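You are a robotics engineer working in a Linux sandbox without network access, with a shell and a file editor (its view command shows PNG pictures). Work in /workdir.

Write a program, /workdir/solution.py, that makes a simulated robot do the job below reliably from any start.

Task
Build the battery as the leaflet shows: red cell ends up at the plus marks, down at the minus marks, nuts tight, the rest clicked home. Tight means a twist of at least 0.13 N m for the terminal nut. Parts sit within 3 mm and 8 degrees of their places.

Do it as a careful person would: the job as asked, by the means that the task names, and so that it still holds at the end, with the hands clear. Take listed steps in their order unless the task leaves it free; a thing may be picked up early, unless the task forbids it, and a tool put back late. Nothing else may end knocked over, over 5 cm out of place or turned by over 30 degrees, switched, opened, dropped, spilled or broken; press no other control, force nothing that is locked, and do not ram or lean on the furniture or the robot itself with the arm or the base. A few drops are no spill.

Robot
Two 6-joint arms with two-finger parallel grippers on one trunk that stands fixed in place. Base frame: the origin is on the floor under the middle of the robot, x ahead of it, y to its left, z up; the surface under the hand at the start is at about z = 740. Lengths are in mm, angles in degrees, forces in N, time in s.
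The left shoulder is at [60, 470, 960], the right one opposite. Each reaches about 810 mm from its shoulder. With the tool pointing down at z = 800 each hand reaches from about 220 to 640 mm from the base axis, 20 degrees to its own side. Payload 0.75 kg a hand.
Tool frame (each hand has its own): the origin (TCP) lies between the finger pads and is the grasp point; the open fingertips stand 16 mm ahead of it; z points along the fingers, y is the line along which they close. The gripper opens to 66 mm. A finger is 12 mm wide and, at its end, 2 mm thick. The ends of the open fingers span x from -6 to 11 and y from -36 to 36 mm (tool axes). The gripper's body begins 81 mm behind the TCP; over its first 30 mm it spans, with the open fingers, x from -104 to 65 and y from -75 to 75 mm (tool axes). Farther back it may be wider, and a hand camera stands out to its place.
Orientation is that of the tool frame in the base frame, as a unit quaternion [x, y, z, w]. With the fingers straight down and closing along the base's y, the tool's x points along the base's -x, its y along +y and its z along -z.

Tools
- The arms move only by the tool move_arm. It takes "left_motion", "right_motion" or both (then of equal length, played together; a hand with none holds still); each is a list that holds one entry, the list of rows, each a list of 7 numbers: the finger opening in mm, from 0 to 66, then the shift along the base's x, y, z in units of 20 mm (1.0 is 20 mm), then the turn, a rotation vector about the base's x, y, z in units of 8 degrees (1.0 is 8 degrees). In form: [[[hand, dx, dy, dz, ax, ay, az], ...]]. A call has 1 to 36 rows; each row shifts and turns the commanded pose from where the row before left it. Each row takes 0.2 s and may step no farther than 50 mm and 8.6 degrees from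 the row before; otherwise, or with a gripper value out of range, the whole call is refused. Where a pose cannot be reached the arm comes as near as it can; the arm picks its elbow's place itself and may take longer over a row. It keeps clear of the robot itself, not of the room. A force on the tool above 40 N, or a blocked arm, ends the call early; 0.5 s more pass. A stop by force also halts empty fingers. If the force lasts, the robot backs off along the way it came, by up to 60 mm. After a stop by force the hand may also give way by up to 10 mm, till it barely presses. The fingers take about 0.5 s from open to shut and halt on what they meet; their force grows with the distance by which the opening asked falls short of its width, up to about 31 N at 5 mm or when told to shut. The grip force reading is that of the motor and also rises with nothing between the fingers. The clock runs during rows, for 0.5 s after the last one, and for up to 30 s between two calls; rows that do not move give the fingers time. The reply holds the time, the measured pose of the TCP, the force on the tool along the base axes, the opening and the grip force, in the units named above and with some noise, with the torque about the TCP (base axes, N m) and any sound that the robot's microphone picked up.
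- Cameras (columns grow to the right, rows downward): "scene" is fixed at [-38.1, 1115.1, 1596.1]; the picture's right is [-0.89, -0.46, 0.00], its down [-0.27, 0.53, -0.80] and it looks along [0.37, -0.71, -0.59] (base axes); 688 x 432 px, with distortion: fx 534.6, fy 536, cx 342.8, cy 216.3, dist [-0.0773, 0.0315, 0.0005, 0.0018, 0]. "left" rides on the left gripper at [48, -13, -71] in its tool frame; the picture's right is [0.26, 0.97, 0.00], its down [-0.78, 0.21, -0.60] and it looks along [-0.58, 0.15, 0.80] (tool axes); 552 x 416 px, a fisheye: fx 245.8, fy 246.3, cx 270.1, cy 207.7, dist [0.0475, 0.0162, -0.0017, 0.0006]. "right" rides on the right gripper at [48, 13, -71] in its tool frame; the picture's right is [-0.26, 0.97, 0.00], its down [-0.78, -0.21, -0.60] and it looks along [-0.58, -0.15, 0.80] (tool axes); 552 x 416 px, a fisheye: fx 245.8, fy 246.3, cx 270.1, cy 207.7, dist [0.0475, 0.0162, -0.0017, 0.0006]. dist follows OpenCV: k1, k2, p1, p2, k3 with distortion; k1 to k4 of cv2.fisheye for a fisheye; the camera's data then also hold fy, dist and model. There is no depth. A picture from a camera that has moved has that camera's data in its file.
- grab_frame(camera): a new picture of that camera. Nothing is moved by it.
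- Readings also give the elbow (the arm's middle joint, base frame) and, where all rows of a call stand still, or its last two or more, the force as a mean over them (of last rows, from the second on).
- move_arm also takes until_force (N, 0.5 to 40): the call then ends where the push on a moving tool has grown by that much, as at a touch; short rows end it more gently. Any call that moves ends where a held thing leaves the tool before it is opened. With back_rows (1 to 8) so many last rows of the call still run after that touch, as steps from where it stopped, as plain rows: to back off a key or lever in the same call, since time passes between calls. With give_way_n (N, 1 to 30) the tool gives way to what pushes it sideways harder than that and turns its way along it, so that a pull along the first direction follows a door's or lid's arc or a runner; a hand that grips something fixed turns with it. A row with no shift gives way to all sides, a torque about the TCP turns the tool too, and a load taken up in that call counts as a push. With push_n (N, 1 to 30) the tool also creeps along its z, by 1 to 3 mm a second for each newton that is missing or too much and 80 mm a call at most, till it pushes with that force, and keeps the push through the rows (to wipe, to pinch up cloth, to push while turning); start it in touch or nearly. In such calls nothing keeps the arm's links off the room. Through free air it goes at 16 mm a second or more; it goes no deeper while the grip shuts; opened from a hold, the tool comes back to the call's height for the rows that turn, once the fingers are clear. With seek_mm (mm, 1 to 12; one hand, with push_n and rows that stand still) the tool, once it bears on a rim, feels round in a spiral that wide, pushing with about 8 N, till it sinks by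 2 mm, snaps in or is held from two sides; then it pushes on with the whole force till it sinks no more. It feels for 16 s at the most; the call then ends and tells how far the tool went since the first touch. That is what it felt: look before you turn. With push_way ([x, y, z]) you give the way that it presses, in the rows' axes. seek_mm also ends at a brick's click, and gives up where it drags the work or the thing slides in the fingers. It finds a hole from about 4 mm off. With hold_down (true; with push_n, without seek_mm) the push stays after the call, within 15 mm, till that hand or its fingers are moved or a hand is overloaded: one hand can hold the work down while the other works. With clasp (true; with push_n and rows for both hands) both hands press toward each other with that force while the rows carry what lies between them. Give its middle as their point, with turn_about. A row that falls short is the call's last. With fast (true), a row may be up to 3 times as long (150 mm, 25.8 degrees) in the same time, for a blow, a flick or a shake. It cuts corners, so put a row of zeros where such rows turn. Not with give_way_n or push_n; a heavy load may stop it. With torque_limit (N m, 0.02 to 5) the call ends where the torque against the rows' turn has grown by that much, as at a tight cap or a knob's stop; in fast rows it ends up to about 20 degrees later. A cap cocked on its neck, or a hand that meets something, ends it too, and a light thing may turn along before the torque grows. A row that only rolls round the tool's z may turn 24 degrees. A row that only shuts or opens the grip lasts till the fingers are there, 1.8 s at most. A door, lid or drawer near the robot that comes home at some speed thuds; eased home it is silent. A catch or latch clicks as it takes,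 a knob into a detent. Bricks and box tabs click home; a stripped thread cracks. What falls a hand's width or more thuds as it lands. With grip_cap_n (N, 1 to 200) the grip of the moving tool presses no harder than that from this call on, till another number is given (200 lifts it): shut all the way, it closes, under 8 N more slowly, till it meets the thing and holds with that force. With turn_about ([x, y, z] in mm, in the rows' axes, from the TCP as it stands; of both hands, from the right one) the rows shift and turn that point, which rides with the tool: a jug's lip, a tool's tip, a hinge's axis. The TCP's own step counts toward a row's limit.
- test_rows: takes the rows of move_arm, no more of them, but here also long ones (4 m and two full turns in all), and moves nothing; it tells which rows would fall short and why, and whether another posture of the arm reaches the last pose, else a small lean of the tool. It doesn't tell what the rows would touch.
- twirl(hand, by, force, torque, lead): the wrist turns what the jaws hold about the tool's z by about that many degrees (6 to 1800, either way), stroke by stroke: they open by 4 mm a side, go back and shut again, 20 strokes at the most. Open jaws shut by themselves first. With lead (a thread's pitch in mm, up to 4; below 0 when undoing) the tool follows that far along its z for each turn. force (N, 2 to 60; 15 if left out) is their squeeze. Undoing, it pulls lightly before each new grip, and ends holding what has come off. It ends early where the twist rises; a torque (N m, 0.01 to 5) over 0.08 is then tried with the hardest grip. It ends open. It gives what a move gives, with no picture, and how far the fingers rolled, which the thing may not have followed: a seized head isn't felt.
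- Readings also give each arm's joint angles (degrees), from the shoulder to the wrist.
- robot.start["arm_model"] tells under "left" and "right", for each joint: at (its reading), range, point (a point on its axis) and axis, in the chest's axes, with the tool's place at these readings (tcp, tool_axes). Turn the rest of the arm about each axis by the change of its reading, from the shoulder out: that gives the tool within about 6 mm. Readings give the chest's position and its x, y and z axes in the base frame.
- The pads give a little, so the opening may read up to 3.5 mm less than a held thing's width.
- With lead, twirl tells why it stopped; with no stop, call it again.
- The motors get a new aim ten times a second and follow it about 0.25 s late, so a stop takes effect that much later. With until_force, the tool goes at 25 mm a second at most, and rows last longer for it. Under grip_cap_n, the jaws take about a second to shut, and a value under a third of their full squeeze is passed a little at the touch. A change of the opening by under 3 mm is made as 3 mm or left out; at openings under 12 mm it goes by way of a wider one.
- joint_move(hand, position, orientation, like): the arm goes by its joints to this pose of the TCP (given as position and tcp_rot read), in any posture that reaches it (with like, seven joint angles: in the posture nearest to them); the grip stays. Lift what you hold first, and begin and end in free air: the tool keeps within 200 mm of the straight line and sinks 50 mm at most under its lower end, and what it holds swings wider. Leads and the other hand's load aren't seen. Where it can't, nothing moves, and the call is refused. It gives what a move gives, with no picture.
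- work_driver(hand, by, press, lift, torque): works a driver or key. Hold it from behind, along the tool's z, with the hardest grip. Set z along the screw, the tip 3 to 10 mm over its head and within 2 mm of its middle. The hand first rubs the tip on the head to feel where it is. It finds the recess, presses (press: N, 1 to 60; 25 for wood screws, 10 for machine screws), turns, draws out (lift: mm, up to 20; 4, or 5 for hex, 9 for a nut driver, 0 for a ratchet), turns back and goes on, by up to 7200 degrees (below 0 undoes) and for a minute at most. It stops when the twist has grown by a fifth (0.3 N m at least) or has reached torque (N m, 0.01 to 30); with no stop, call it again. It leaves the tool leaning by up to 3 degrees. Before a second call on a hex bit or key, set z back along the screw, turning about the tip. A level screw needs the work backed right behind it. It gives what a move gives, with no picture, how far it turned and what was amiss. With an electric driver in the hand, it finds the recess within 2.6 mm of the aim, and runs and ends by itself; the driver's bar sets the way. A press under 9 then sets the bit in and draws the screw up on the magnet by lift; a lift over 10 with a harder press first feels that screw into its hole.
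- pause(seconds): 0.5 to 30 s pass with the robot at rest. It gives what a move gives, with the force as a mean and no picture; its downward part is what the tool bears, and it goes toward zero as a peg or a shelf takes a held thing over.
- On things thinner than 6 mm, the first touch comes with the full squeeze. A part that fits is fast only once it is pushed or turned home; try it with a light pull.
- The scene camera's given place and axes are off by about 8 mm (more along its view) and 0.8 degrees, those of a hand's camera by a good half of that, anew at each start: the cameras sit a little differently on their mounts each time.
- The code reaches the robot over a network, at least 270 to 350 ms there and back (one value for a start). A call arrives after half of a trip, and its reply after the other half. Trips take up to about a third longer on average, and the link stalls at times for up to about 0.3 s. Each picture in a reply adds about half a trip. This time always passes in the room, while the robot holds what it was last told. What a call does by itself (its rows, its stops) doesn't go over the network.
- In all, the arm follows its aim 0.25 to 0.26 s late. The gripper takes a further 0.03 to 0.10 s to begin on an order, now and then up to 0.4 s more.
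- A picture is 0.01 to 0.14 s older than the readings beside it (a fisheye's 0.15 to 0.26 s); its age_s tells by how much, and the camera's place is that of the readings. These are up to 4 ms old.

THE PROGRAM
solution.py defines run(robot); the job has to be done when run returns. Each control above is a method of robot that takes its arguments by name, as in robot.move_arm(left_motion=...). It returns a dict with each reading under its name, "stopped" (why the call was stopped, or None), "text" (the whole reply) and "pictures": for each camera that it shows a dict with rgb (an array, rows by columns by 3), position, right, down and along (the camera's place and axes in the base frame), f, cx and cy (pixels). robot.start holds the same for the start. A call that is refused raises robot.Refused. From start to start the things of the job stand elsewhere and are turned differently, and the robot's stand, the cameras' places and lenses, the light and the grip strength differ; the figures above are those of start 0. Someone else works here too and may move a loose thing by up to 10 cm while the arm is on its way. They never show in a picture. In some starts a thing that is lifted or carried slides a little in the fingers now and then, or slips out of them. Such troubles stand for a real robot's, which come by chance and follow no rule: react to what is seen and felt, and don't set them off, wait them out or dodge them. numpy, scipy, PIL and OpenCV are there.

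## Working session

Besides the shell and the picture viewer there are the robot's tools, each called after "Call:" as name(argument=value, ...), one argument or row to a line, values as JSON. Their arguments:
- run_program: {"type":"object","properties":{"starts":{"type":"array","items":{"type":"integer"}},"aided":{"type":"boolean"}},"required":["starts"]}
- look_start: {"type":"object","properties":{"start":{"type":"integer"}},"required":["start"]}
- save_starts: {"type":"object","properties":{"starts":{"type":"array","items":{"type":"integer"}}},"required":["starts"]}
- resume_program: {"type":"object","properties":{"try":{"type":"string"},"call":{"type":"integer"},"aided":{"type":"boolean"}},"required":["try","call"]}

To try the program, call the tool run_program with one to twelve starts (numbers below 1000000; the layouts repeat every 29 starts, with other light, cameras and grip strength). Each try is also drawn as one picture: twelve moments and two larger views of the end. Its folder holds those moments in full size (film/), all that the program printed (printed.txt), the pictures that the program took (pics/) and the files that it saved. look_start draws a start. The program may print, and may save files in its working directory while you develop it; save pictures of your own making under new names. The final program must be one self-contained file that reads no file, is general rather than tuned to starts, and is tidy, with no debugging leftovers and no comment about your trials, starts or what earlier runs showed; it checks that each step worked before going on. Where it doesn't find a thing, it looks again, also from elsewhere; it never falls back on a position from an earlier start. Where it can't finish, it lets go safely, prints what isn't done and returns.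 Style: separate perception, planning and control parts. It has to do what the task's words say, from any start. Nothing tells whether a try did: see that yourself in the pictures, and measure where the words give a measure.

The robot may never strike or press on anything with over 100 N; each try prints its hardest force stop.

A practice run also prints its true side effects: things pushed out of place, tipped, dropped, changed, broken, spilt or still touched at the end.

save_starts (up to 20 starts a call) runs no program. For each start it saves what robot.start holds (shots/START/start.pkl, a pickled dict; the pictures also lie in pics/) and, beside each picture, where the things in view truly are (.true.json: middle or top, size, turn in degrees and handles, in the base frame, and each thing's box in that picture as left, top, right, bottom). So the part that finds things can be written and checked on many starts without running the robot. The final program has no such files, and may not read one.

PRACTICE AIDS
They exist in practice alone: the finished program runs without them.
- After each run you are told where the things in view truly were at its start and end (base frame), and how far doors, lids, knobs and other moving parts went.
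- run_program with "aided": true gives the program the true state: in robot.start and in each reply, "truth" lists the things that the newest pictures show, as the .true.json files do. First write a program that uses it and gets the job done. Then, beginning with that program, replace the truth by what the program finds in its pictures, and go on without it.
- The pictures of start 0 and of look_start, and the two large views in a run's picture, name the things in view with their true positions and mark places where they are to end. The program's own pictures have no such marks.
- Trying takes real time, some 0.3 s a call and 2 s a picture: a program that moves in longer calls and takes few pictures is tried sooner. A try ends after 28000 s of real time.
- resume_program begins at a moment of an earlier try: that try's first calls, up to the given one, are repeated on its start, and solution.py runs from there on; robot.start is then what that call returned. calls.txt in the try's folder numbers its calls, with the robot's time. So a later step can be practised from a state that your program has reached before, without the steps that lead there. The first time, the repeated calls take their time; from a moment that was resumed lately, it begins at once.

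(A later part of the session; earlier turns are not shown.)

```bash
cd /workdir; cat src/00_head.py src/10_geometry.py src/15_arm.py src/25_hand.py src/30_parts.py
```

```text
"""Builds the long-range battery of the leaflet with two arms, guided by the hand cameras."""

import collections
import contextlib
import copy
import functools
import itertools
import math
import re

import cv2
import numpy as np
from scipy.spatial import ConvexHull
from scipy.spatial.transform import Rotation

# ======================================================================================
# GEOMETRY: poses are 4 x 4 matrices, lengths are in mm, angles in degrees
# ======================================================================================

TABLE = 740.0
EX, EY, EZ = np.eye(3)
DOWN = np.diag([-1.0, 1.0, -1.0])
SIDES = ("left", "right")


def norm(v):
    return float(np.linalg.norm(v))


def unit(v):
    v = np.asarray(v, float)
    return v / np.maximum(np.linalg.norm(v, axis=-1, keepdims=True), 1e-12)


def wrap(angle, period=360.0):
    return (angle + period / 2) % period - period / 2


def heading(v):
    return math.degrees(math.atan2(v[1], v[0]))


def bearing(angle):
    return np.array([math.cos(math.radians(angle)), math.sin(math.radians(angle)), 0.0])


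def angle_between(a, b):
    return math.degrees(math.acos(np.clip(unit(a) @ unit(b), -1, 1)))


def turn(vector):
    """Rotation matrix of a rotation vector."""
    return cv2.Rodrigues(np.radians(np.asarray(vector, float)))[0]


def turn_vector(rot):
    return Rotation.from_matrix(rot).as_rotvec(degrees=True)


def turn_onto(a, b):
    """The smallest rotation that takes direction a to direction b."""
    axis = np.cross(unit(a), unit(b))
    return turn(unit(axis if norm(axis) > 1e-9 else np.cross(a, [0.3, 0.5, 0.8])) * angle_between(a, b))


def pose(at=(0, 0, 0), rot=None):
    frame = np.eye(4)
    frame[:3, 3] = at
    if rot is not None:
        frame[:3, :3] = rot
    return frame


def flat_pose(at, yaw):
    return pose(at, turn(EZ * yaw))


def inverse(frame):
    return pose(-frame[:3, :3].T @ frame[:3, 3], frame[:3, :3].T)


def carry(frame, points):
    return np.asarray(points, float) @ frame[:3, :3].T + frame[:3, 3]


def shifted(frame, by):
    return pose(frame[:3, 3] + by, frame[:3, :3])


def turned_about(frame, rot, point):
    return pose(point + rot @ (frame[:3, 3] - point), rot @ frame[:3, :3])


def gap(a, b):
    """Shift and turn, in the outer frame, that take pose a to pose b."""
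    return b[:3, 3] - a[:3, 3], turn_vector(b[:3, :3] @ a[:3, :3].T)


def offset_of(frame, reference):
    """Three shifts and three turns of a pose, in the frame of another."""
    offset = inverse(reference) @ frame
    return np.r_[offset[:3, 3], turn_vector(offset[:3, :3])]


def blend(a, b, share):
    shift, spin = gap(a, b)
    return pose(a[:3, 3] + shift * share, turn(spin * share) @ a[:3, :3])


def nudge(step):
    """Small pose from three shifts and three turns."""
    return pose(step[:3], turn(step[3:]))


class Solid:
    """A convex body: the points p with normals @ p <= offsets."""

    def __init__(self, normals, offsets, corners):
        self.normals, self.offsets, self.corners = normals, offsets, corners
        self.middle = corners.mean(0)
        self.radius = np.linalg.norm(corners - self.middle, axis=1).max()

    @classmethod
    def hull(cls, corners):
        corners = np.asarray(corners, float)
        planes = np.unique(np.round(ConvexHull(corners).equations, 5), axis=0)
        return cls(planes[:, :3], -planes[:, 3], corners)

    @classmethod
    def box(cls, xs, ys, zs):
        return cls.hull(list(itertools.product(xs, ys, zs)))

    @classmethod
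    def rod(cls, x, y, radius, zs):
        return cls.hull([bearing(a) * radius + [x, y, z] for a in range(0, 360, 30) for z in zs])

    def moved(self, frame):
        normals = self.normals @ frame[:3, :3].T
        return Solid(normals, self.offsets + normals @ frame[:3, 3], carry(frame, self.corners))

    def distance(self, points):
        """Lower bound of the distance of each point; negative inside."""
        return (points @ self.normals.T - self.offsets).max(-1)

    def hides(self, eye, points, margin):
        """Which points have this body, grown by margin, between them and the eye."""
        room = self.offsets + margin - self.normals @ eye
        rate = (points - eye) @ self.normals.T
        rate = np.where(np.abs(rate) < 1e-9, 1e-9, rate)
        hit = room / rate
        enter = np.where(rate < 0, hit, 0.0).max(1)
        leave = np.where(rate > 0, hit, 1.0).min(1)
        return enter < np.minimum(leave, 1.0)


def placed(solids, frame):
    return [solid.moved(frame) for solid in solids]


def distance_to(solids, points):
    return np.min([solid.distance(points) for solid in solids] + [np.full(len(points), 1e3)], 0)


def spread_about(frame, point, shifts, turns):
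    """Covariance of a pose in its own frame, from deviations along the outer axes and about a point."""
    swing = np.eye(6)
    swing[:3, 3:] = np.radians(np.cross(np.eye(3), frame[:3, 3] - point)).T
    swing = np.kron(np.eye(2), frame[:3, :3].T) @ swing
    return swing @ np.diag(np.r_[shifts, turns]**2.0) @ swing.T


# ======================================================================================
# GEOMETRY: the arm. Joints: waist, shoulder, elbow, forearm roll, wrist pitch, wrist roll
# ======================================================================================

SIGN = {"left": 1, "right": -1}
SHOULDER = {side: np.array([60.0, 470.0 * SIGN[side], 960.0]) for side in SIDES}
UPPER_ARM, FOREARM, HAND_LENGTH, ELBOW_OFFSET = 305.9, 300.0, 199.7, 11.24
LONGEST_SPAN = 601.0
JOINT_LOW = np.array([-175.0, -104.0, 2.0, -175.0, -105.0, -175.0])
JOINT_HIGH = np.array([175.0, 70.0, 178.0, 175.0, 126.0, 175.0])


def arm_frames(side, q):
    """Pose of the tool, and a point on and the direction of each joint's axis."""
    rot = turn(EZ * q[0])
    elbow = SHOULDER[side] + rot @ turn(EY * (q[1] + ELBOW_OFFSET)) @ EZ * UPPER_ARM
    hinge = rot @ EY
    rot = rot @ turn(EY * (q[1] + q[2]))
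    wrist, forearm = elbow + rot @ EZ * FOREARM, rot @ EZ
    rot = rot @ turn(EZ * q[3])
    pitch = rot @ EY
    rot = rot @ turn(EY * q[4]) @ turn(EZ * q[5])
    points = np.array([SHOULDER[side], SHOULDER[side], elbow, wrist, wrist, wrist])
    return pose(wrist + rot @ EZ * HAND_LENGTH, rot), points, np.array([EZ, hinge, hinge, forearm, pitch, rot @ EZ])


def forward(side, q):
    return arm_frames(side, q)[0]


def jacobian(side, q):
    """Shift of the TCP and turn of the tool for one degree of each joint."""
    tool, points, axes = arm_frames(side, q)
    return np.vstack([np.radians(np.cross(axes, tool[:3, 3] - points)).T, axes.T])


def wrist_of(side, tool):
    """From the shoulder to the wrist."""
    return tool[:3, 3] - tool[:3, 2] * HAND_LENGTH - SHOULDER[side]


def within_reach(side, tool):
    """The pose itself, or drawn level toward the shoulder until the arm can take it."""
    wrist = wrist_of(side, tool)
    excess = norm(wrist[:2]) - math.sqrt(LONGEST_SPAN**2 - wrist[2]**2)
    return shifted(tool, -max(excess, 0) * bearing(heading(wrist)))


def joints_for(side, tool, near=None):
    """Joint angles for a tool pose, with the elbow up and, if given, nearest to other angles."""
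    wrist = wrist_of(side, tool)
    span = np.clip(norm(wrist), 50, UPPER_ARM + FOREARM - 1e-3)
    upper = math.degrees(math.atan2(math.hypot(wrist[0], wrist[1]), wrist[2])
                         - math.acos((UPPER_ARM**2 + span**2 - FOREARM**2) / (2 * UPPER_ARM * span)))
    bend = math.degrees(math.acos((span**2 - UPPER_ARM**2 - FOREARM**2) / (2 * UPPER_ARM * FOREARM)))
    rest = (turn(EZ * heading(wrist)) @ turn(EY * (upper + bend))).T @ tool[:3, :3]
    q = np.array([heading(wrist), upper - ELBOW_OFFSET, bend + ELBOW_OFFSET, heading(rest[:2, 2]),
                  math.degrees(math.acos(np.clip(rest[2, 2], -1, 1))), heading([-rest[2, 0], rest[2, 1]])])
    if near is not None:
        flipped = q * [1, 1, 1, 1, -1, 1] + [0, 0, 0, 180, 0, 180]
        q = min((near + wrap(option - near) for option in (q, flipped)), key=lambda option: norm(option - near))
    return q


def within_limits(q, margin):
    return bool(((q > JOINT_LOW + margin) & (q < JOINT_HIGH - margin)).all())


def eased(count):
    """Shares of a way for about so many rows, the last of them ever shorter."""
    steps = np.cumsum([1.0] * (count - 1) + ([0.6, 0.3, 0.1] if count > 1 else [1.0]))
    return steps / steps[-1]


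def straight_path(side, q, target, step=30.0):
    """Joint angles along the straight way of the tool to a pose."""
    start, path = forward(side, q), []
    shift, spin = gap(start, target)
    count = max(1, math.ceil(norm(shift) / step), math.ceil(norm(spin) / 7.0))
    for share in eased(count):
        q = joints_for(side, within_reach(side, blend(start, target, share)), q)
        path.append(q)
    return path


def joint_path(side, q, goal, step=40.0):
    """Joint angles along the straight way in joint space, close enough for one row each."""
    fine = [forward(side, q + (goal - q) * share) for share in np.linspace(0, 1, 9)]
    gaps = [gap(a, b) for a, b in zip(fine, fine[1:])]
    count = math.ceil(8 * max(max(norm(shift) / step, norm(spin) / 7.5) for shift, spin in gaps) + 1e-6)
    return [q + (goal - q) * share for share in eased(count)]


# ======================================================================================
# PERCEPTION 2: the gripper and where its camera sits
# ======================================================================================

OPEN = 66.0
TIP = np.array([3.7, 0.0, 16.0])

# Corners of one finger in the tool frame: x, distance outward from the gripping face, z
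FINGER_BLADE = [(-1.2, 0, 16), (8.6, 0, 16), (-1.2, 2.3, 16), (8.6, 2.3, 16), (17, 4, -25), (17, 20, -25),
                (-16, 20, -25), (-26, 6.5, -52), (-26, 28, -52)]
FINGER_ROOT = [(17, 4, -25), (17, 20, -25), (27, 5, -42), (27, 27, -42), (27, 7, -55), (27, 28, -55),
               (-26, 6.5, -52), (-26, 28, -52), (-20, 8, -81), (20, 8, -81), (-20, 34, -81), (20, 34, -81)]
# The finger rail, the two cameras and the wrist, as spans in x, y and z
HAND_BOXES = [((-25, 25), (-75, 75), (-111, -81)), ((-104, -25), (-22, 22), (-125, -81)),
              ((20, 65), (-30, 30), (-95, -62)), ((-35, 35), (-40, 40), (-215, -111))]
HAND_BODY = [Solid.box(*spans) for spans in HAND_BOXES]


def nominal_mount(side):
    """The camera's pose in the tool frame, as the robot reports it."""
    s = SIGN[side]
    u, _, v = np.linalg.svd([[0.256 * s, -0.7757, -0.5769], [0.9667, 0.2055 * s, 0.1528 * s], [0, -0.5968, 0.8024]])
    return pose([48.0, -12.8 * s, -70.9], u @ v)


@functools.cache
def one_finger(sign):
    return [Solid.hull([(x, sign * out, z) for x, out, z in part]) for part in (FINGER_BLADE, FINGER_ROOT)]


def finger_solids(width):
    return [solid for sign in (-1, 1) for solid in placed(one_finger(sign), pose(sign * width / 2 * EY))]


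@functools.cache
def hand_points(width):
    """Points all over the fingers and on the front and sides of the hand's body."""
    points = []
    for sign, back in itertools.product((-1, 1), (0, 5, 11, 19, 29, 41, 55, 68)):
        xs = (-1.2 - 0.365 * back, 8.6 + 0.2 * back + 0.4 * max(back - 41, 0) * (back < 60) + 5 * (back > 60))
        inner, outer = 0.1 * back, min(2.3 + 0.43 * back, 28)
        points += [(x, sign * (width / 2 + out), 16 - back) for out in (inner, outer)
                   for x in np.linspace(*xs, 3 + back // 25)]
    for xs, ys, zs in HAND_BOXES:
        front = itertools.product(*(np.linspace(*span, 2 + int(span[1] - span[0]) // 20) for span in (xs, ys)))
        points += [(x, y, zs[1]) for x, y in front] + list(itertools.product(xs, ys, (zs[0], sum(zs) / 2)))
    return np.array(points, float)


def finger_shape(width):
    edges = Edges()
    for s in (-1, 1):
        y = s * width / 2
        edges += line_edges([-1.15, y, 16], [-23.4, y + s * 6.2, -45], [-1, -0.5 * s, 0], "dark", 3)
        edges += line_edges([0, y, 16], [7.5, y, 16], [0, -0.5 * s, 1], "dark", 1)
        edges += line_edges([8.62, y + s * 2.25, 16], [16.82, y + s * 19.96, -25], [1, 0.3 * s, 0.3], "dark", 2.3)
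    return lambda eye: edges


def find_mount(side, shots):
    """The camera's true pose in the tool frame, from (view, opening) pairs of the empty hand; None on failure."""
    sights = [(view, finger_shape(width)) for view, width in shots]
    for view, _ in sights:
        view.eye, view.blinds = nominal_mount(side), []
    shifts = grid(1.5, 12 * EX, 10 * EY, 15 * EZ)
    fits = [fit_pose(sights, scan(view, shape, [pose()], shifts)[1], [6, 6, 6, 0.4, 0.4, 0.4], pose(), (10, 6, 3, 2))
            for view, shape in sights]
    best = max(fits, key=lambda fit: fit.support)
    return inverse(best.pose) @ nominal_mount(side) if best.good(0.6) else None


# ======================================================================================
# PERCEPTION 3: the parts' shapes. A part's frame lies in the middle of its underside as
# it is fitted; the housing's x points to the socket
# ======================================================================================

DECK = 44.0
ROWS = (-74.75, -49.0, -20.3, 5.4)
HOLES = [(x, y) for x in ROWS for y in (-12.85, 12.85)]
STUDS = (-61.85, -7.45)
STUD_TOP = 92.0
BLOCK_MIDDLE = sum(STUDS) / 2
FUSE_SLOT, BOARD_SLOT, SOCKET, SOCKET_TOP = 37.65, 58.45, 79.55, 55.2

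HOUSING_SOLIDS = [Solid.box((-91, 91), (-27.5, 27.5), (0, DECK - 1)),
                  Solid.box((SOCKET - 4.4, SOCKET + 4.4), (-10, 10), (DECK, SOCKET_TOP)),
                  *(Solid.rod(x, 0, 4.5, (DECK, 63)) for x in STUDS),
                  *(Solid.rod(x, 0, 2.6, (63, STUD_TOP)) for x in STUDS)]
SPACER_LIPS = [Solid.box((end * 51.5, end * 53.5), (-25, 25), (7, 13)) for end in (-1, 1)]
DISC_SOLIDS = [Solid.rod(0, 0, 22.5, (0, 2)), Solid.rod(0, 0, 7.6, (2, 11))]
NUT_SOLIDS = [Solid.rod(0, 0, 9.5, (4, 14)), Solid.rod(0, 0, 6.5, (0, 4))]
FUSE_SOLIDS = [Solid.box((-4.5, 4.5), (-14.5, 14.5), (0, 21.3)), Solid.box((-0.5, 0.5), (-12.5, 12.5), (-12.6, 0))]


def housing_shape(eye):
    edges = frame_edges((-91, 91), (-27.5, 27.5), DECK, "any", 5)
    for x, y in HOLES:
        edges += ring_edges(np.array([x, y, DECK - 0.8]), 10.97, "hole", 20)
    edges += frame_edges((FUSE_SLOT - 1.6, FUSE_SLOT + 1.6), (-12.95, 12.95), DECK - 0.8, "hole", 2.5)
    edges += frame_edges((BOARD_SLOT - 4.3, BOARD_SLOT + 4.3), (-16.4, 16.4), DECK - 0.8, "hole", 2.5)
    edges += box_edges(eye, (SOCKET - 4.4, SOCKET + 4.4), (-9.95, 9.95), (DECK, SOCKET_TOP), "amber", "bright")
    for x, y in itertools.product((-91, 91), (-27.5, 27.5)):
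        edges += line_edges([x, y, 4], [x, y, DECK], [np.sign(x), np.sign(y), 0], "any", 5)
    return edges.unhidden(eye, HOUSING_SOLIDS)


def cell_shape(eye):
    steep = unit(eye - 35 * EZ)[2]
    red = "warm" if steep < -0.6 else "red"
    edges = rod_sides(eye, 0, 0, 10.5, (8, 56), "teal?" if abs(steep) > 0.7 else "teal", 3)
    edges += rod_sides(eye, 0, 0, 10.5, (59, 69.5), red) + rod_rim(eye, 69.4 * EZ, 10.5, 1, red, 20)
    edges += rod_rim(eye, 0.4 * EZ, 10.5, -1, "teal?" if steep < -0.3 else "teal", 18)
    band = ring_edges(58.3 * EZ, 10.5, red, 20)
    edges += Edges(band.points, band.along, -EZ, red)[(unit(eye - band.points) * band.across).sum(1) > 0.12]
    if unit(eye - 70 * EZ)[2] > 0.3:
        edges += ring_edges(70.2 * EZ, 4.1, "red", 12, inward=True)
    if unit(eye)[2] < -0.3:
        edges += ring_edges(0 * EZ, 9.0, "pale", 20)
    return edges


def spacer_shape(eye):
    edges = box_edges(eye, (-56, 56), (-27.5, 27.5), (0, 7), "yellow", spacing=4)
    for x, y in HOLES:
        edges += bore_edges(eye, x - BLOCK_MIDDLE, y, 11.1, (0, 7), "yellow", 14)
    return edges.unhidden(eye, SPACER_LIPS, 0.6)


def disc_shape(eye):
    edges = rod_edges(eye, 22.5, (0, 2), "orange", 36) + rod_edges(eye, 7.6, (2, 11), "dark?", 20)
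    return edges.unhidden(eye, DISC_SOLIDS)


def nut_shape(eye):
    edges = rod_edges(eye, 9.5, (4, 14), "yellow?", 24, "bright?")
    edges += rod_sides(eye, 0, 0, 6.5, (0, 4), "any") + rod_rim(eye, 0 * EZ, 6.5, -1, "any", 16, "any")
    for z, up, radius in ((14, 1, 2.55), (0, -1, 3.0)):
        if unit(eye - z * EZ)[2] * up > 0.3:
            edges += ring_edges(z * EZ, radius, "hole?", 10)
    return edges.unhidden(eye, NUT_SOLIDS)


def cover_shape(eye):
    return box_edges(eye, (-56, 56), (-27.5, 27.5), (0, 30), "blue", spacing=3)


def fuse_shape(eye):
    edges = box_edges(eye, (-4.5, 4.5), (-14.4, 14.4), (0, 21.3), "orange", spacing=1.5)
    for ys in ((-12.5, -4.5), (4.5, 12.5)):
        blade = box_edges(eye, (-0.5, 0.5), ys, (-12.6, 0), "steel?", spacing=1.5)
        edges += blade[blade.points[:, 2] < -1.5]
    return edges.unhidden(eye, FUSE_SOLIDS[:1])


def board_shape(eye):
    edges = box_edges(eye, (-3.75, 3.75), (-15.8, 15.8), (0.2, 41.9), "green?", spacing=1.5)
    if unit(eye - 42 * EZ)[2] > 0.3:
        for y in (-10.5, -3.5, 3.5, 10.5):
            edges += frame_edges((-1.85, 1.85), (y - 1.85, y + 1.85), 42.15, "bright", 1.2)
    return edges


def loose_board_shape(eye):
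    """A standing board has its foot in a holder."""
    edges = board_shape(eye)
    edges.kinds = np.where(edges.kinds == "green?", "green", edges.kinds)
    if unit(eye - 42 * EZ)[2] > 0.3:
        edges.kinds = np.where(edges.points[:, 2] > 36, edges.kinds, "any")
        return edges[edges.points[:, 2] > 20]
    return edges


def cap_shape(eye):
    return box_edges(eye, (-7.3, 7.3), (-12.8, 12.8), (0, 15.9), "red", spacing=1.5)


Mark = collections.namedtuple("Mark", "colour least most height")
Pinch = collections.namedtuple("Pinch", "point axis width leans cost")
STEEP, ANY_LEAN = range(-60, 61, 10), range(-180, 180, 15)
UPRIGHT, UPSIDE_DOWN, ON_FACE, ON_EDGE = np.eye(3), turn(EX * 180), turn(EY * 90), turn(EX * 90)


class Kind:
    """A kind of part.

    marks are its blobs as seen from afar (areas in mm2). rests are the ways in which it may be
    found, the usual one first, each with the cost of putting it down that way. A pinch is a place
    where the fingers can take it, the axis along which they close and the angles by which the hand
    may lean about that axis.
    """

    def __init__(self, name, shape, solids, marks, rests, pinches, is_round=False, tilts=False, held_shape=None):
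        self.name, self.shape, self.held_shape, self.solids, self.marks = name, shape, held_shape or shape, solids, marks
        self.pinches, self.is_round, self.tilts = pinches, is_round, tilts
        self.corners = np.vstack([solid.corners for solid in solids])
        self.middle = (self.corners.min(0) + self.corners.max(0)) / 2
        self.radius = np.linalg.norm(self.corners - self.middle, axis=1).max()
        self.is_long = self.radius > 50
        self.twins = [flat_pose((0, 0, 0), yaw) for yaw in range(0, 360, 15 if is_round else 180)]
        self.rests = [(pose([*(-rot @ self.middle)[:2], -(self.corners @ rot[2]).min()], rot), cost)
                      for rot, cost in rests]

    def bottom(self, frame):
        return carry(frame, self.corners)[:, 2].min()


def pinches_along(xs, z, leans):
    return [Pinch((x, 0, z), EY, 55, leans, abs(x) * 0.04) for x in xs]


HOUSING = Kind("housing", housing_shape, HOUSING_SOLIDS, [Mark("slate", 3000, 22000, 30)], [(UPRIGHT, 0)],
               pinches_along((0, 20), 24, STEEP)
               + [Pinch(bearing(way + 90) * 5 + [STUDS[1], 0, 54], bearing(way), 9, (30, 42, 54), 2) for way in range(0, 360, 15)])
HOUSING.twins = HOUSING.twins[:1]
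CELL = Kind("cell", cell_shape, [Solid.rod(0, 0, 10.5, (0, 70))],
            [Mark("red", 200, 700, 70), Mark("teal", 600, 1700, 12)], [(UPRIGHT, 0), (UPSIDE_DOWN, 0), (ON_FACE, 20)],
            [Pinch((0, 0, 61), EY, 21, range(-90, 91, 15), 0), Pinch((0, 0, 9), EY, 21, range(90, 271, 15), 0)],
            is_round=True)
SPACER = Kind("spacer", spacer_shape, [Solid.box((-56, 56), (-27.5, 27.5), (0, 7)), *SPACER_LIPS],
              [Mark("yellow", 1500, 7000, 12)], [(UPRIGHT, 0)], pinches_along((-40, -20, 0, 20, 40), 5, STEEP), tilts=True)
DISC = Kind("disc", disc_shape, DISC_SOLIDS, [Mark("orange", 750, 2000, 4)], [(UPRIGHT, 0)],
            [Pinch((0, 0, 8), EY, 15, STEEP, 0)], is_round=True, tilts=True)
NUT = Kind("nut", nut_shape, NUT_SOLIDS, [Mark("yellow", 170, 560, 12)], [(UPRIGHT, 0), (UPSIDE_DOWN, 6), (ON_FACE, 6)],
           [Pinch((0, 0, 9), EY, 19, ANY_LEAN, 0)], is_round=True)
COVER = Kind("cover", cover_shape, [Solid.box((-56, 56), (-27.5, 27.5), (0, 30))], [Mark("blue", 3500, 11000, 24)],
             [(UPRIGHT, 0)], pinches_along((-40, -20, 0, 20, 40), 16, STEEP))
FUSE = Kind("fuse", fuse_shape, FUSE_SOLIDS, [Mark("orange", 330, 900, 6)], [(ON_FACE, 0), (UPRIGHT, math.inf)],
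            [Pinch((0, 0, 13), EY, 29, [*range(-135, 136, 15), -50, -40, 40, 50], 0)])
BOARD = Kind("board", loose_board_shape, [Solid.box((-3.9, 3.9), (-16, 16), (0, 42))], [Mark("green", 120, 1400, 32)],
             [(UPRIGHT, 20), (ON_FACE, 0)], [Pinch((0, 0, 35), EX, 7.8, STEEP, 0), Pinch((0, 0, 33), EY, 32, ANY_LEAN, 1)],
             held_shape=board_shape)
CAP = Kind("cap", cap_shape, [Solid.box((-7.5, 7.5), (-13, 13), (0, 16))], [Mark("red", 200, 800, 11)], [(UPRIGHT, 0)],
           [Pinch((0, 0, 10), EY, 26, STEEP, 0), Pinch((0, 0, 10), EX, 15, STEEP, 0.5)])
LOOSE_KINDS = (CELL, SPACER, DISC, NUT, COVER, FUSE, BOARD, CAP)


class Seat:
    """A part's place in the housing.

    The part first meets the rest when it is travel above that place, and it is safely in below caught.
    It is let go release above it, by a hand that leans most_lean at the most. Some parts have to be
    pushed until they click.
    """

    def __init__(self, name, kind, at, travel, caught, rot=UPRIGHT, release=0, most_lean=46, clicks=False):
        self.name, self.kind, self.pose = name, kind, pose(at, rot)
        self.travel, self.caught, self.release = travel, caught, release
        self.most_lean, self.clicks = most_lean, clicks


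FUSE_SEAT = Seat("fuse", FUSE, (FUSE_SLOT, 0, DECK), 12.6, 8.5, most_lean=56, clicks=True)
SEATS = [
    *(Seat("plus cell", CELL, (x, y, 4), DECK - 4, 25, release=14) for x, y in HOLES if x in ROWS[0::2]),
    *(Seat("minus cell", CELL, (x, y, 74), DECK - 4, 25, UPSIDE_DOWN, 14) for x, y in HOLES if x in ROWS[1::2]),
    Seat("spacer", SPACER, (BLOCK_MIDDLE, 0, 64), STUD_TOP - 64, 16),
    *(Seat("disc", DISC, (x, 0, 74), STUD_TOP - 74, 11) for x in STUDS),
    *(Seat("nut", NUT, (x, 0, 85), STUD_TOP - 85, 7.8, most_lean=4) for x in STUDS),
    Seat("cover", COVER, (BLOCK_MIDDLE, 0, 72), 27, 6, clicks=True),
    FUSE_SEAT,
    Seat("board", BOARD, (BOARD_SLOT, 0, 26), DECK - 26, 11.5, clicks=True),
    Seat("cap", CAP, (SOCKET, 0, DECK), SOCKET_TOP - DECK, 7, clicks=True),
]
```

```bash
cd /workdir; cat src/70_skills.py
```

```text
# ======================================================================================
# CONTROL 2: going, looking, taking and putting down
# ======================================================================================

SURVEY = ((300, 470, 0), (300, 260, 0), (300, 40, 0), (520, 40, 25), (560, 250, 15), (560, 470, 10))
HOVER = 30.0
SEATED = 2.5


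class Hands:
    """Both arms together with what is known of the scene."""

    def __init__(self, robot):
        self.rig, self.scene = Rig(robot), Scene()
        self.arms, self.failed = self.rig.arms, []
        self.housing_known, self.table_known, self.bumped = False, False, False

    def known_solids(self):
        return (self.scene.assembly_solids() if self.housing_known else []) + self.scene.laid_solids()

    def room(self, own=()):
        own = [*own, footprint(self.scene.housing, 0)] if self.housing_known else own
        return Room(self.scene.table, self.known_solids(), own, self.failed)

    # ---- going

    def check_load(self, arm):
        if arm.load and arm.width < arm.load.width - 4:
            kind, arm.load, self.table_known = arm.load.kind, None, False
            raise Trouble(f"the {kind.name} slipped out of the {arm.side} hand")

    def move(self, arm, path, free=True):
        done = arm.follow(path, free)
        self.check_load(arm)
        if not done:
            raise Trouble(f"the {arm.side} hand was stopped")

    def rise(self, arm):
        """Goes straight up to the safe height, gently at first."""
        top = raised(arm.side, arm.tool, arm.outline)
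        height = top[2, 3] - arm.tool[2, 3]
        if height > 4:
            path = arm.line_to(shifted(arm.tool, min(height, 35) * EZ), 12)
            self.move(arm, path if height < 35 else path[:-2] + straight_path(arm.side, path[-3], top, 30))
        if arm.adrift:
            arm.sync()

    def travel(self, arm, target, opening=None, alone=True):
        if alone:
            self.park(self.arms[OTHER[arm.side]])
        self.rise(arm)
        if opening is not None:
            arm.opening = opening
        self.move(arm, plan_route(arm.side, arm.joints, target, arm.outline))

    def park(self, arm):
        if not arm.parked:
            self.travel(arm, pose([330, 400 * SIGN[arm.side], 975], DOWN), alone=False)
            arm.parked = True

    # ---- looking

    def look(self, arm):
        """A picture that is also kept for the map of the table."""
        view = arm.look()
        self.scene.table.glances.append(Glance(view, self.known_solids() + arm.load_solids()))
        return view

    def look_at(self, arm, target, before=(), distance=185.0):
        stance = plan_view(arm.side, arm.mount, arm.joints, target, arm.outline, self.known_solids(), before, distance)
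        if stance.cost == math.inf:
            raise Trouble("a place is beyond the camera's reach")
        self.travel(arm, stance.tool, None if arm.load else OPEN)
        return self.look(arm)

    def nearest_arm(self, point):
        return min(self.arms.values(), key=lambda arm: norm(point - SHOULDER[arm.side]) + 25 * arm.parked)

    def survey(self, arm, twist=0):
        """Looks all over this arm's side of the table."""
        for x, y, lean in SURVEY:
            at = np.array([x, y * SIGN[arm.side], 985.0])
            roll = wrap(twist + (150 * SIGN[arm.side] if x > 400 else 0), 330)
            rot = turn(EZ * heading(at - SHOULDER[arm.side])) @ turn(-EY * lean) @ DOWN @ turn(EZ * roll)
            self.travel(arm, pose(at, rot), None if arm.load else OPEN)
            self.look(arm)

    def learn_from(self, arm, fit):
        """Takes in a sighting of the housing; returns the housing's pose as this arm sees it now."""
        calibration, seen = self.scene.calibration, inverse(arm.tool) @ fit.pose
        off = offset_of(fit.pose, calibration.housing)
        if norm(off[:2]) > 2.5 + 2.5 * math.sqrt(calibration.doubt(arm.side)[0]):
            calibration.loosen(30)
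        calibration.update(arm.side, arm.motors, seen, fit.covariance)
        trace("housing", arm.side, "%.2f" % fit.support, fit.found, off, "H", calibration.state[12:], "off", calibration.offsets(arm.side))
        for each in self.arms.values():
            each.offsets = calibration.offsets(each.side)
        for view in (glance.view for glance in self.scene.table.glances):
            view.eye = forward(view.side, view.motors + calibration.offsets(view.side)) @ self.arms[view.side].mount
        return arm.tool @ seen

    def see_housing(self, arm, view, others=()):
        """The housing's pose in a view, searched for ever more widely; None if it does not show."""
        for reach, swing in ((0, 0), (30, 8), (110, 32)):
            fit = self.scene.fit_housing(view, reach, swing, arm.load_solids() + list(others))
            if fit.good(0.5, 50):
                return self.learn_from(arm, fit)
            trace("no housing", reach, fit.support, fit.found)
        return None

    def calibrate(self, arm, count):
        """Looks at the housing from several sides; tells how often it showed."""
        eyes, seen = [], 0
        for _ in range(count):
            try:
                view = self.look_at(arm, carry(self.scene.housing, DECK * EZ), eyes, 200)
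            except Trouble:
                break
            eyes.append(view.eye)
            seen += self.see_housing(arm, view) is not None
        return seen

    def locate(self, kind, spot):
        """A part near a spot, fitted in two close views; None if there is none."""
        arm = self.nearest_arm(spot)
        view = self.look_at(arm, np.array([*spot[:2], TABLE + kind.middle[2]]))
        blobs = [at for mark in kind.marks for _, at, _ in self.scene.table.glances[-1].spots(mark)]
        near = sorted((at for at in blobs if norm((at - spot)[:2]) < 20 + 0.6 * kind.radius), key=lambda at: norm(at - spot))
        fit = best_fit(find_part(view, kind, at) for at in near[:2] or [spot])
        trace_fit("look", kind, fit, view)
        if not fit.good(0.45):
            return None
        view = self.look_at(arm, carry(fit.pose, kind.middle), [view.eye])
        fit = max(refit(view, kind, fit), find_part(view, kind, carry(fit.pose, kind.middle), 6), key=lambda f: f.good())
        trace_fit("again", kind, fit, view)
        return fit if fit.good() else None

    def feel_load(self, arm, view, others=()):
        """Measures how the part lies in the hand."""
        fit = fit_in_hand(view, arm.tool, arm.load, others)
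        trace_fit("held", arm.load.kind, fit, view, arm, offset_of(fit.pose, arm.load.pose))
        if fit.good(0.6):
            arm.load = arm.load._replace(pose=fit.pose)
        return fit.good(0.6)

    def check_hold(self, arm):
        """Has a first look at a part that has just been taken."""
        view = self.look(arm)
        if arm.load.kind is NUT and abs(arm.load.pose[2, 2]) > 0.7:
            arm.load = nut_way_up(view, arm.tool, arm.load)
        self.feel_load(arm, view)

    # ---- taking and putting down

    def close_on(self, arm, kind, frame, hold):
        """Shuts the fingers on a part, which they then centre and square between them."""
        width = arm.grip(0)
        trace("grip", width, hold.width, offset_of(arm.tool, frame @ hold.tool))
        if not hold.width - 4 < width < hold.width + 3:
            arm.grip(hold.width + 12)
            raise Trouble(f"the fingers missed the {kind.name}")
        off = offset_of(frame @ hold.tool, arm.tool) * [1, 0, 1, 0, 1, 0]
        arm.load = Load(kind, nudge(off) @ inverse(hold.tool), width)

    def descend(self, arm, target, within=3.5):
        """Goes down to a pose among things; tells whether nothing held the hand up."""
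        for beyond in (0, 2):
            self.move(arm, arm.line_to(shifted(target, -beyond * EZ), 10), False)
            if arm.tool[2, 3] < target[2, 3] + 2:
                break
        return arm.tool[2, 3] < target[2, 3] + within

    def take(self, kind, fit, stance):
        """Takes a part from the table and lifts it."""
        arm, frame = self.arms[stance.side], levelled(kind, fit)
        twin = min(kind.twins, key=lambda twin: norm(gap(frame @ twin @ stance.hold.tool, stance.tool)[1]))
        grasp = inverse(frame) @ stance.tool
        self.failed.append(stance.tool)
        self.travel(arm, shifted(stance.tool, HOVER * EZ), stance.opening)
        view = self.look(arm)
        fit = refit(view, kind, fit)
        trace_fit("hover", kind, fit, view)
        if not fit.good(0.5) or norm(carry(fit.pose, kind.middle) - carry(frame, kind.middle)) > 9:
            self.table_known = False
            raise Trouble(f"the {kind.name} is no longer where it was")
        frame = levelled(kind, fit)
        target = frame @ grasp
        floor = np.clip(kind.bottom(frame), TABLE - 3, TABLE + 5)
        target[2, 3] += max(floor + 0.5 - carry(target, hand_points(round(stance.opening)))[:, 2].min(), 0)
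        arm.settle(shifted(target, 18 * EZ), 1.2)
        if not self.descend(arm, target):
            raise Trouble(f"something is in the way at the {kind.name}")
        self.close_on(arm, kind, frame, stance.hold._replace(tool=twin @ stance.hold.tool))
        self.failed.pop()
        self.forget(kind, frame)
        self.rise(arm)
        self.check_hold(arm)

    def forget(self, kind, frame, blobs=True):
        """A part leaves this place."""
        if blobs:
            self.scene.table.forget(kind, carry(frame, kind.middle), 4)
        self.scene.laid = [(other, at) for other, at in self.scene.laid if norm(gap(at, frame)[0]) > 15]

    def pull(self, kind, frame, room):
        """Slides a far part nearer with the fingertips; returns about where it is then."""
        pull = plan_pull(kind, frame, room)
        trace("pull", pull.cost, pull.side, pull.tool, pull[-1])
        if pull.cost == math.inf:
            raise Trouble(f"the {kind.name} is out of reach")
        arm = self.arms[pull.side]
        self.failed.append(pull.tool)
        self.travel(arm, shifted(pull.tool, HOVER * EZ), 0)
        arm.settle(shifted(pull.tool, 10 * EZ), 1.5)
        in_hole = self.descend(arm, shifted(pull.tool, -4 * EZ), 1.0)
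        force = (0 if in_hole else -4) * EZ
        arm.follow([arm.joints] * 2, False, 1, force)
        trace("pressed", in_hole, gap(pull.tool, arm.tool)[0], arm.force)
        arm.follow(arm.line_to(shifted(arm.tool, pull.way), 5), False, 0, force)
        trace("pulled", gap(pull.tool, arm.tool)[0], arm.force)
        self.rise(arm)
        self.forget(kind, frame)
        return shifted(frame, pull.way)

    def let_go(self, arm, opening):
        arm.grip(opening)
        arm.load = None

    def put_down(self, arm, tool):
        """Sets the load on the table, at this pose of the tool."""
        self.travel(arm, shifted(tool, 20 * EZ))
        kind, frame = arm.load.kind, tool @ arm.load.pose
        if self.feel_load(arm, arm.look()) and norm(gap(tool @ arm.load.pose, frame)[1]) < 20:
            tool = frame @ inverse(arm.load.pose)
        tool = shifted(tool, (TABLE - kind.bottom(tool @ arm.load.pose)) * EZ)
        if self.descend(arm, shifted(tool, -EZ), 1.5):
            self.descend(arm, shifted(tool, -4 * EZ))
        trace("down", gap(tool, arm.tool)[0], arm.force)
        if arm.tool[2, 3] > tool[2, 3] + 9 and not self.bumped:
            self.bumped, self.table_known = True, False
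            raise Trouble(f"something lies under the {kind.name}")
        frame, self.bumped = arm.tool @ arm.load.pose, False
        arm.bear(0, rows=1)
        self.let_go(arm, arm.load.width + 11)
        if kind is HOUSING:
            self.scene.calibration.put_housing(frame, 5)
            self.housing_known = True
        else:
            self.scene.laid.append((kind, frame))
        self.rise(arm)

    def pass_over(self, giver, passing):
        """The other hand takes the load over in the air."""
        taker, kind, hold = self.arms[OTHER[giver.side]], giver.load.kind, passing.hold
        self.travel(giver, passing.frame @ inverse(giver.load.pose))
        self.feel_load(giver, giver.look())
        frame = giver.tool @ giver.load.pose
        self.travel(taker, frame @ hold.tool @ pose(-70 * EZ), hold.width + 14, alone=False)
        try:
            self.take_over(taker, giver, kind, frame, hold)
            self.let_go(giver, giver.load.width + 14)
        finally:
            empty = giver if taker.load else taker
            self.move(empty, empty.line_to(empty.tool @ pose(-70 * EZ), 20))
            self.park(empty)
        self.check_load(taker)
        self.check_hold(taker)

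    def take_over(self, taker, giver, kind, frame, hold):
        for back in (40, 22):
            taker.settle(frame @ hold.tool @ pose(-back * EZ), 1.0, way=taker.tool[:3, 2])
            self.check_load(giver)
            view = taker.look()
            view.blinds += placed(finger_solids(giver.width) + HAND_BODY, giver.tool)
            fit = fit_offered(view, kind, frame, taker.tool)
            trace_fit("offered", kind, fit, view, None, offset_of(fit.pose, frame))
            frame = fit.pose if fit.good(0.6) else frame
        taker.settle(frame @ hold.tool @ pose(-18 * EZ), 1.0, way=taker.tool[:3, 2])
        self.move(taker, taker.line_to(frame @ hold.tool, 10), False)
        self.close_on(taker, kind, frame, hold)

    # ---- parts in the housing

    def inspect(self, arm, seat):
        """How high above its seat a part stands, by up to three views; None if it is not there."""
        frame, eyes, heights = self.scene.housing @ seat.pose, [], []
        for _ in range(3):
            near = norm(gap(arm.tool, frame)[0]) < 170 and not eyes
            view = self.look(arm) if near else self.look_at(arm, carry(frame, seat.kind.middle), eyes, 165)
            eyes.append(view.eye)
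            housing = self.see_housing(arm, view, placed(seat.kind.solids, frame))
            if housing is not None:
                fit = self.scene.fit_in_seat(view, seat, housing)
                trace_fit("seated", seat.kind, fit, view, None, offset_of(fit.pose, housing @ seat.pose))
                if fit.good(0.4, 8):
                    heights.append(gap(housing @ seat.pose, fit.pose)[0][2])
                    if abs(heights[-1]) < SEATED - 0.7:
                        break
        return min(heights, key=abs, default=None)

    def press(self, seat, height, forces):
        """Presses on the top of a part in its seat, ever harder until it clicks; returns the arm that did."""
        corners = carry(seat.pose, seat.kind.corners)
        top = np.array([*seat.pose[:2, 3] + [0, 5.2 * (seat.kind is DISC)], corners[:, 2].max() + height])
        stance = plan_touch(carry(self.scene.housing, top + 4 * EZ), self.room())
        if stance.cost == math.inf:
            raise Trouble(f"the {seat.name} is out of reach")
        arm, clicks = self.arms[stance.side], self.rig.clicks
        self.travel(arm, shifted(stance.tool, HOVER * EZ), OPEN)
        housing = self.see_housing(arm, arm.look(), placed(seat.kind.solids, self.scene.housing @ seat.pose))
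        target = tips_at(carry(self.scene.housing if housing is None else housing, top), stance.tool[:3, :3])
        arm.grip(0)
        arm.settle(shifted(target, 5 * EZ), 0.7)
        self.descend(arm, shifted(target, (-2 - 6 * (seat.kind is SPACER)) * EZ))
        for force in forces:
            if self.rig.clicks == clicks and not arm.adrift:
                arm.bear(force, rows=3)
                trace("press", force, carry(arm.tool, TIP) - carry(target, TIP), arm.force)
        arm.bear(0, rows=2)
        self.rise(arm)
        arm.grip(OPEN)
        return arm
```

```bash
cd /workdir; cat src/75_fitting.py src/77_screwing.py
```

```text
# ======================================================================================
# CONTROL 3: fitting a held part into its seat
# ======================================================================================

SEARCH = np.array([(0, 0), (0, 0), (1.2, 0), (-1.2, 0), (0, 1.2), (0, -1.2), (0, 0)])
PUSHES = (9, 15, 20, 25, 30)


class Fitting:
    """Brings the load of one arm into a seat."""

    def __init__(self, hands, seat, stance):
        self.hands, self.scene, self.seat, self.stance = hands, hands.scene, seat, stance
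        self.arm, self.housing = hands.arms[stance.side], hands.scene.housing
        self.goal = inverse(self.housing) @ shifted(stance.tool @ self.arm.load.pose, -seat.release * EZ)
        low = seat.kind.corners[np.argmin(seat.kind.corners @ self.goal[2, :3])]
        self.foot = np.array([0, 0, low[2]])
        self.unseen = 0
        self.top = STUD_TOP + 2 if seat.kind is CELL else seat.travel + 10

    def tool_at(self, height, aside=(0, 0)):
        """The tool's pose with the part so high above its seat."""
        return self.housing @ pose([*aside, height]) @ self.goal @ inverse(self.arm.load.pose)

    def foot_in_hand(self):
        return carry(self.arm.load.pose, self.foot)

    def place(self):
        """Where the part's foot is now, from its seat, along the housing's axes."""
        foot = carry(inverse(self.housing) @ self.arm.tool @ self.arm.load.pose, self.foot)
        return foot - carry(self.goal, self.foot)

    def best_sight(self):
        """A pose near the seat, at the safe height, from which the load hides little of the housing."""
        arm, options = self.arm, []
        above = raised(arm.side, self.tool_at(self.seat.travel + 20), arm.outline)
        view = copy.copy(self.scene.table.glances[-1].view)
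        for shift in grid(60, 60 * EX, 60 * EY):
            tool = within_reach(arm.side, shifted(above, shift))
            view.eye = tool @ arm.mount
            view.blinds = placed(finger_solids(arm.width) + placed(arm.load.kind.solids, arm.load.pose), tool)
            count = len(visible_edges(view, self.scene.assembly_shape, self.housing))
            cost = 0.5 * norm(shift) - min(count, 200) + 1.5 * max(TRUNK_FRONT + 90 - tool[0, 3], 0)
            options.append(Stance(cost, arm.side, None, tool, None))
        return cheapest(options).tool

    def approach(self):
        self.hands.travel(self.arm, self.best_sight())
        view = self.hands.look(self.arm)
        self.hands.feel_load(self.arm, view)
        housing = self.hands.see_housing(self.arm, view)
        if housing is None or norm(gap(housing, self.housing)[0]) > 12:
            raise Trouble("the housing is no longer where it was")
        self.housing = housing
        self.hands.travel(self.arm, self.tool_at(self.top))

    def measure(self):
        """Finds the part and the housing in one picture."""
        view = self.arm.look()
        seen = self.hands.feel_load(self.arm, view, placed(HOUSING.solids[:1], self.housing))
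        fit = fit_pose([(view, self.scene.assembly_shape)], self.housing, [1.5, 1.5, 1, 0.4, 0.4, 0.6],
                       others=self.arm.load_solids())
        trace_fit("aim", HOUSING, fit, view, None, offset_of(fit.pose, self.housing))
        if fit.good(0.45, 25):
            self.housing = fit.pose
        elif fit.expected > 60:
            raise Trouble("the housing is no longer where it was")
        trace("place", self.place())
        swing = angle_between(self.tool_at(0)[:3, 2], self.stance.tool[:3, 2])
        self.unseen = 0 if seen else self.unseen + 1
        if swing > min(12, self.seat.most_lean + 2) or self.unseen > 2:
            raise Trouble(f"the {self.seat.name} has swung in the fingers")

    def aim(self, height, within, aside=(0, 0)):
        """Lines the part up at a height above its seat."""
        arm = self.arm
        for _ in range(3):
            self.measure()
            target = self.tool_at(height, aside)
            if norm(self.place()[:2] - aside) < within and norm(gap(target, arm.tool)[1]) < 0.5 + within:
                break
            arm.settle(target, within, self.foot_in_hand())
            self.hands.check_load(arm)

    def lower(self, depth, aside=(0, 0), patience=3):
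        """Lowers the part stage by stage until it is at a height or stalls; returns its height then.

        It is only pressed if it stalls where it should go on.
        """
        arm, stalls = self.arm, 0
        while stalls < patience and self.place()[2] > depth + 1.5:
            height = self.place()[2]
            goal = max(height - (3 if stalls else 7 if patience > 1 else 12), depth - 1.5)
            arm.follow(arm.line_to(self.tool_at(goal, aside), 5), False, 0, -3.5 * stalls * EZ, self.foot_in_hand())
            self.hands.check_load(arm)
            trace("lower", goal, self.place(), "F", arm.force)
            stalls = stalls + 1 if self.place()[2] > height - min(0.4 * (height - goal), 4) else 0
            on_rim = stalls and self.place()[2] > self.seat.travel - 3
            if on_rim and (norm(self.place()[:2]) > 2 or stalls > 1 and self.seat.kind is BOARD):
                break
        self.scene.calibration.loosen(1.5)
        return self.place()[2]

    def back_up(self, height):
        self.hands.move(self.arm, self.arm.line_to(self.tool_at(height + 4 * self.arm.adrift), 5))
        if self.arm.adrift:
            self.arm.sync()

    def seek(self):
        """Lets the robot feel round for the mouth, with the part bearing lightly on its rim."""
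        self.arm.send([], 2, push_n=4, seek_mm=3, push_way=[0, 0, -1])
        self.arm.lose_aim()
        trace("sought", self.place(), self.hands.rig.reply["stopped"])
        self.hands.check_load(self.arm)

    def is_caught(self):
        """Whether the part is seen to be in its seat's mouth."""
        self.measure()
        aside, height = norm(self.place()[:2]), self.place()[2]
        return height + 0.8 * aside * (self.seat.kind is NUT) < self.seat.caught

    def insert(self):
        """Gets the part into its seat's mouth and down as far as it goes freely, feeling round if it catches."""
        seat = self.seat
        for aside in SEARCH:
            if self.place()[2] > seat.travel + 20:
                self.aim(self.top, 2.0)
                if self.lower(seat.travel + 7, patience=1) > seat.travel + 12:
                    self.back_up(self.top)
                    continue
            self.aim(seat.travel + 4, 0.8, aside)
            if self.lower(seat.release, aside) < min(seat.caught, seat.release + 3) or self.is_caught():
                return
            if seat.kind in (BOARD, FUSE) and norm(self.place()[:2]) < 3.5:
                self.seek()
                if self.is_caught():
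                    return
            self.back_up(seat.travel + 6)
        raise Trouble(f"the {seat.name} does not go into its seat")

    def push(self):
        """Pushes the part in ever harder, until it clicks or slides in the fingers."""
        arm, clicks, start = self.arm, self.hands.rig.clicks, self.place()[:2]
        for force in PUSHES:
            done = arm.bear(force, self.foot_in_hand(), 3)
            trace("push", force, self.place(), arm.force)
            if not done or self.hands.rig.clicks > clicks or self.place()[2] < -3.5 or norm(self.place()[:2] - start) > 3:
                break

    def let_go(self):
        self.arm.bear(0, self.foot_in_hand(), 2)
        self.hands.let_go(self.arm, self.arm.load.width + 8)


# ======================================================================================
# CONTROL 4: screwing a nut down
# ======================================================================================

NUT_START, NUT_LEAD, STROKE, MOST_STROKES = 5.0, 0.8, 140.0, 16
NUT_OPENING = 38.0
TIGHT_READING = 0.3  # N m, of which about 0.1 are the wrist's own friction


class Screwing:
    """Turns the nut that a hand has set on its stud, stroke by stroke, until it is tight."""

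    def __init__(self, hands, seat, arm, housing):
        self.hands, self.scene, self.seat, self.arm, self.housing = hands, hands.scene, seat, arm, housing
        self.point = np.array([*arm.load.pose[:2, 3], TIP[2]]) if arm.load else TIP
        self.upright = turn_onto(self.arm.tool[:3, 2], -EZ) @ self.arm.tool[:3, :3] @ turn(-EZ * self.arm.joints[5])
        self.turned = 0.0

    def tool_at(self, roll):
        rot = self.upright @ turn(EZ * roll)
        return pose(carry(self.housing, [*self.seat.pose[:2, 3], STUD_TOP]) - rot @ self.point, rot)

    def pressed_at(self, roll):
        """Joint angles with the hand rolled on, a hair lower than it is."""
        tool = self.tool_at(roll)
        tool[2, 3] = self.arm.tool[2, 3] - 0.5
        return joints_for(self.arm.side, tool, self.arm.joints)

    def path_to(self, roll):
        q, path = self.arm.joints, []
        for between in np.linspace(q[5], roll, int(abs(roll - q[5]) / 8.3) + 2)[1:]:
            q = joints_for(self.arm.side, self.tool_at(between), q)
            path.append(q)
        return path

    def stroke(self, push):
        """Turns the nut; tells whether it began to resist."""
        before = self.arm.joints[5]
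        free = self.arm.follow(self.path_to(STROKE), False, 0, -push * EZ, self.point, torque_limit=0.12)
        self.turned += self.arm.joints[5] - before
        return not free

    def tighten(self, push):
        """Turns on by small steps, pressing the housing onto the table; returns the highest twist read."""
        arm, twists = self.arm, [0.0]
        arm.bear(push, self.point, 2)
        while max(twists) < TIGHT_READING and len(twists) < 14 and sum(twist > 0.2 for twist in twists) < 6:
            arm.follow([self.pressed_at(arm.joints[5] + 5)], False, 3, -push * EZ, self.point)
            twists.append(arm.moment[2] if arm.width > 15 else 0.0)
            trace("twist", arm.joints[5], arm.width, 100 * arm.moment[2], arm.force, carry(arm.tool, self.point)[2] - TABLE)
        arm.bear(0, self.point, 2)
        return max(twists)

    def regrip(self):
        """Opens, turns back, finds the nut and the housing again and shuts."""
        arm = self.arm
        self.hands.let_go(arm, NUT_OPENING)
        if arm.adrift:
            arm.sync()
        self.point = np.array([2.5, 0, TIP[2]])
        self.hands.move(arm, self.path_to(-STROKE))
        view = arm.look()
        nut = shifted(self.seat.pose, max(NUT_START - self.turned / 360 * NUT_LEAD, 0) * EZ)
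        shape = functools.partial(self.scene.assembly_shape, also=[(NUT, nut)])
        stud = carry(self.housing, self.seat.pose[:3, 3])
        for swings in ([0], range(-45, 6, 3)):
            frames = [turned_about(self.housing, turn(EZ * swing), stud) for swing in swings]
            start = scan(view, shape, frames, grid(2, 6 * EX, 6 * EY))[1]
            fit = fit_pose([(view, shape)], start, [3, 3, 1, 0.4, 0.4, 2], reaches=(6, 3, 2))
            trace_fit("regrip", HOUSING, fit, view, None, offset_of(fit.pose, self.housing))
            if fit.good(0.5, 25):
                self.housing = fit.pose
                break
        arm.settle(self.tool_at(-STROKE), 1.0, self.point, 0 * EZ)
        if not 15 < arm.grip(0) < 22:
            raise Trouble("the nut is not on its stud")

    def screw(self):
        push = 9
        if not self.arm.load:
            self.regrip()
        for _ in range(MOST_STROKES):
            resists = self.stroke(4 if self.arm.load else 0)
            trace("stroke", resists, self.turned, carry(self.arm.tool, self.point) - carry(self.tool_at(0), self.point), self.arm.force, 100 * self.arm.moment[2])
            self.regrip()
            if resists:
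                if self.tighten(push) > (TIGHT_READING if push < 12 else TIGHT_READING - 0.05):
                    return
                push = 14
                self.regrip()
        raise Trouble("the nut does not get tight")

    def run(self):
        try:
            self.screw()
        finally:
            self.hands.let_go(self.arm, NUT_OPENING)
            self.scene.calibration.put_housing(self.housing, 4)
```

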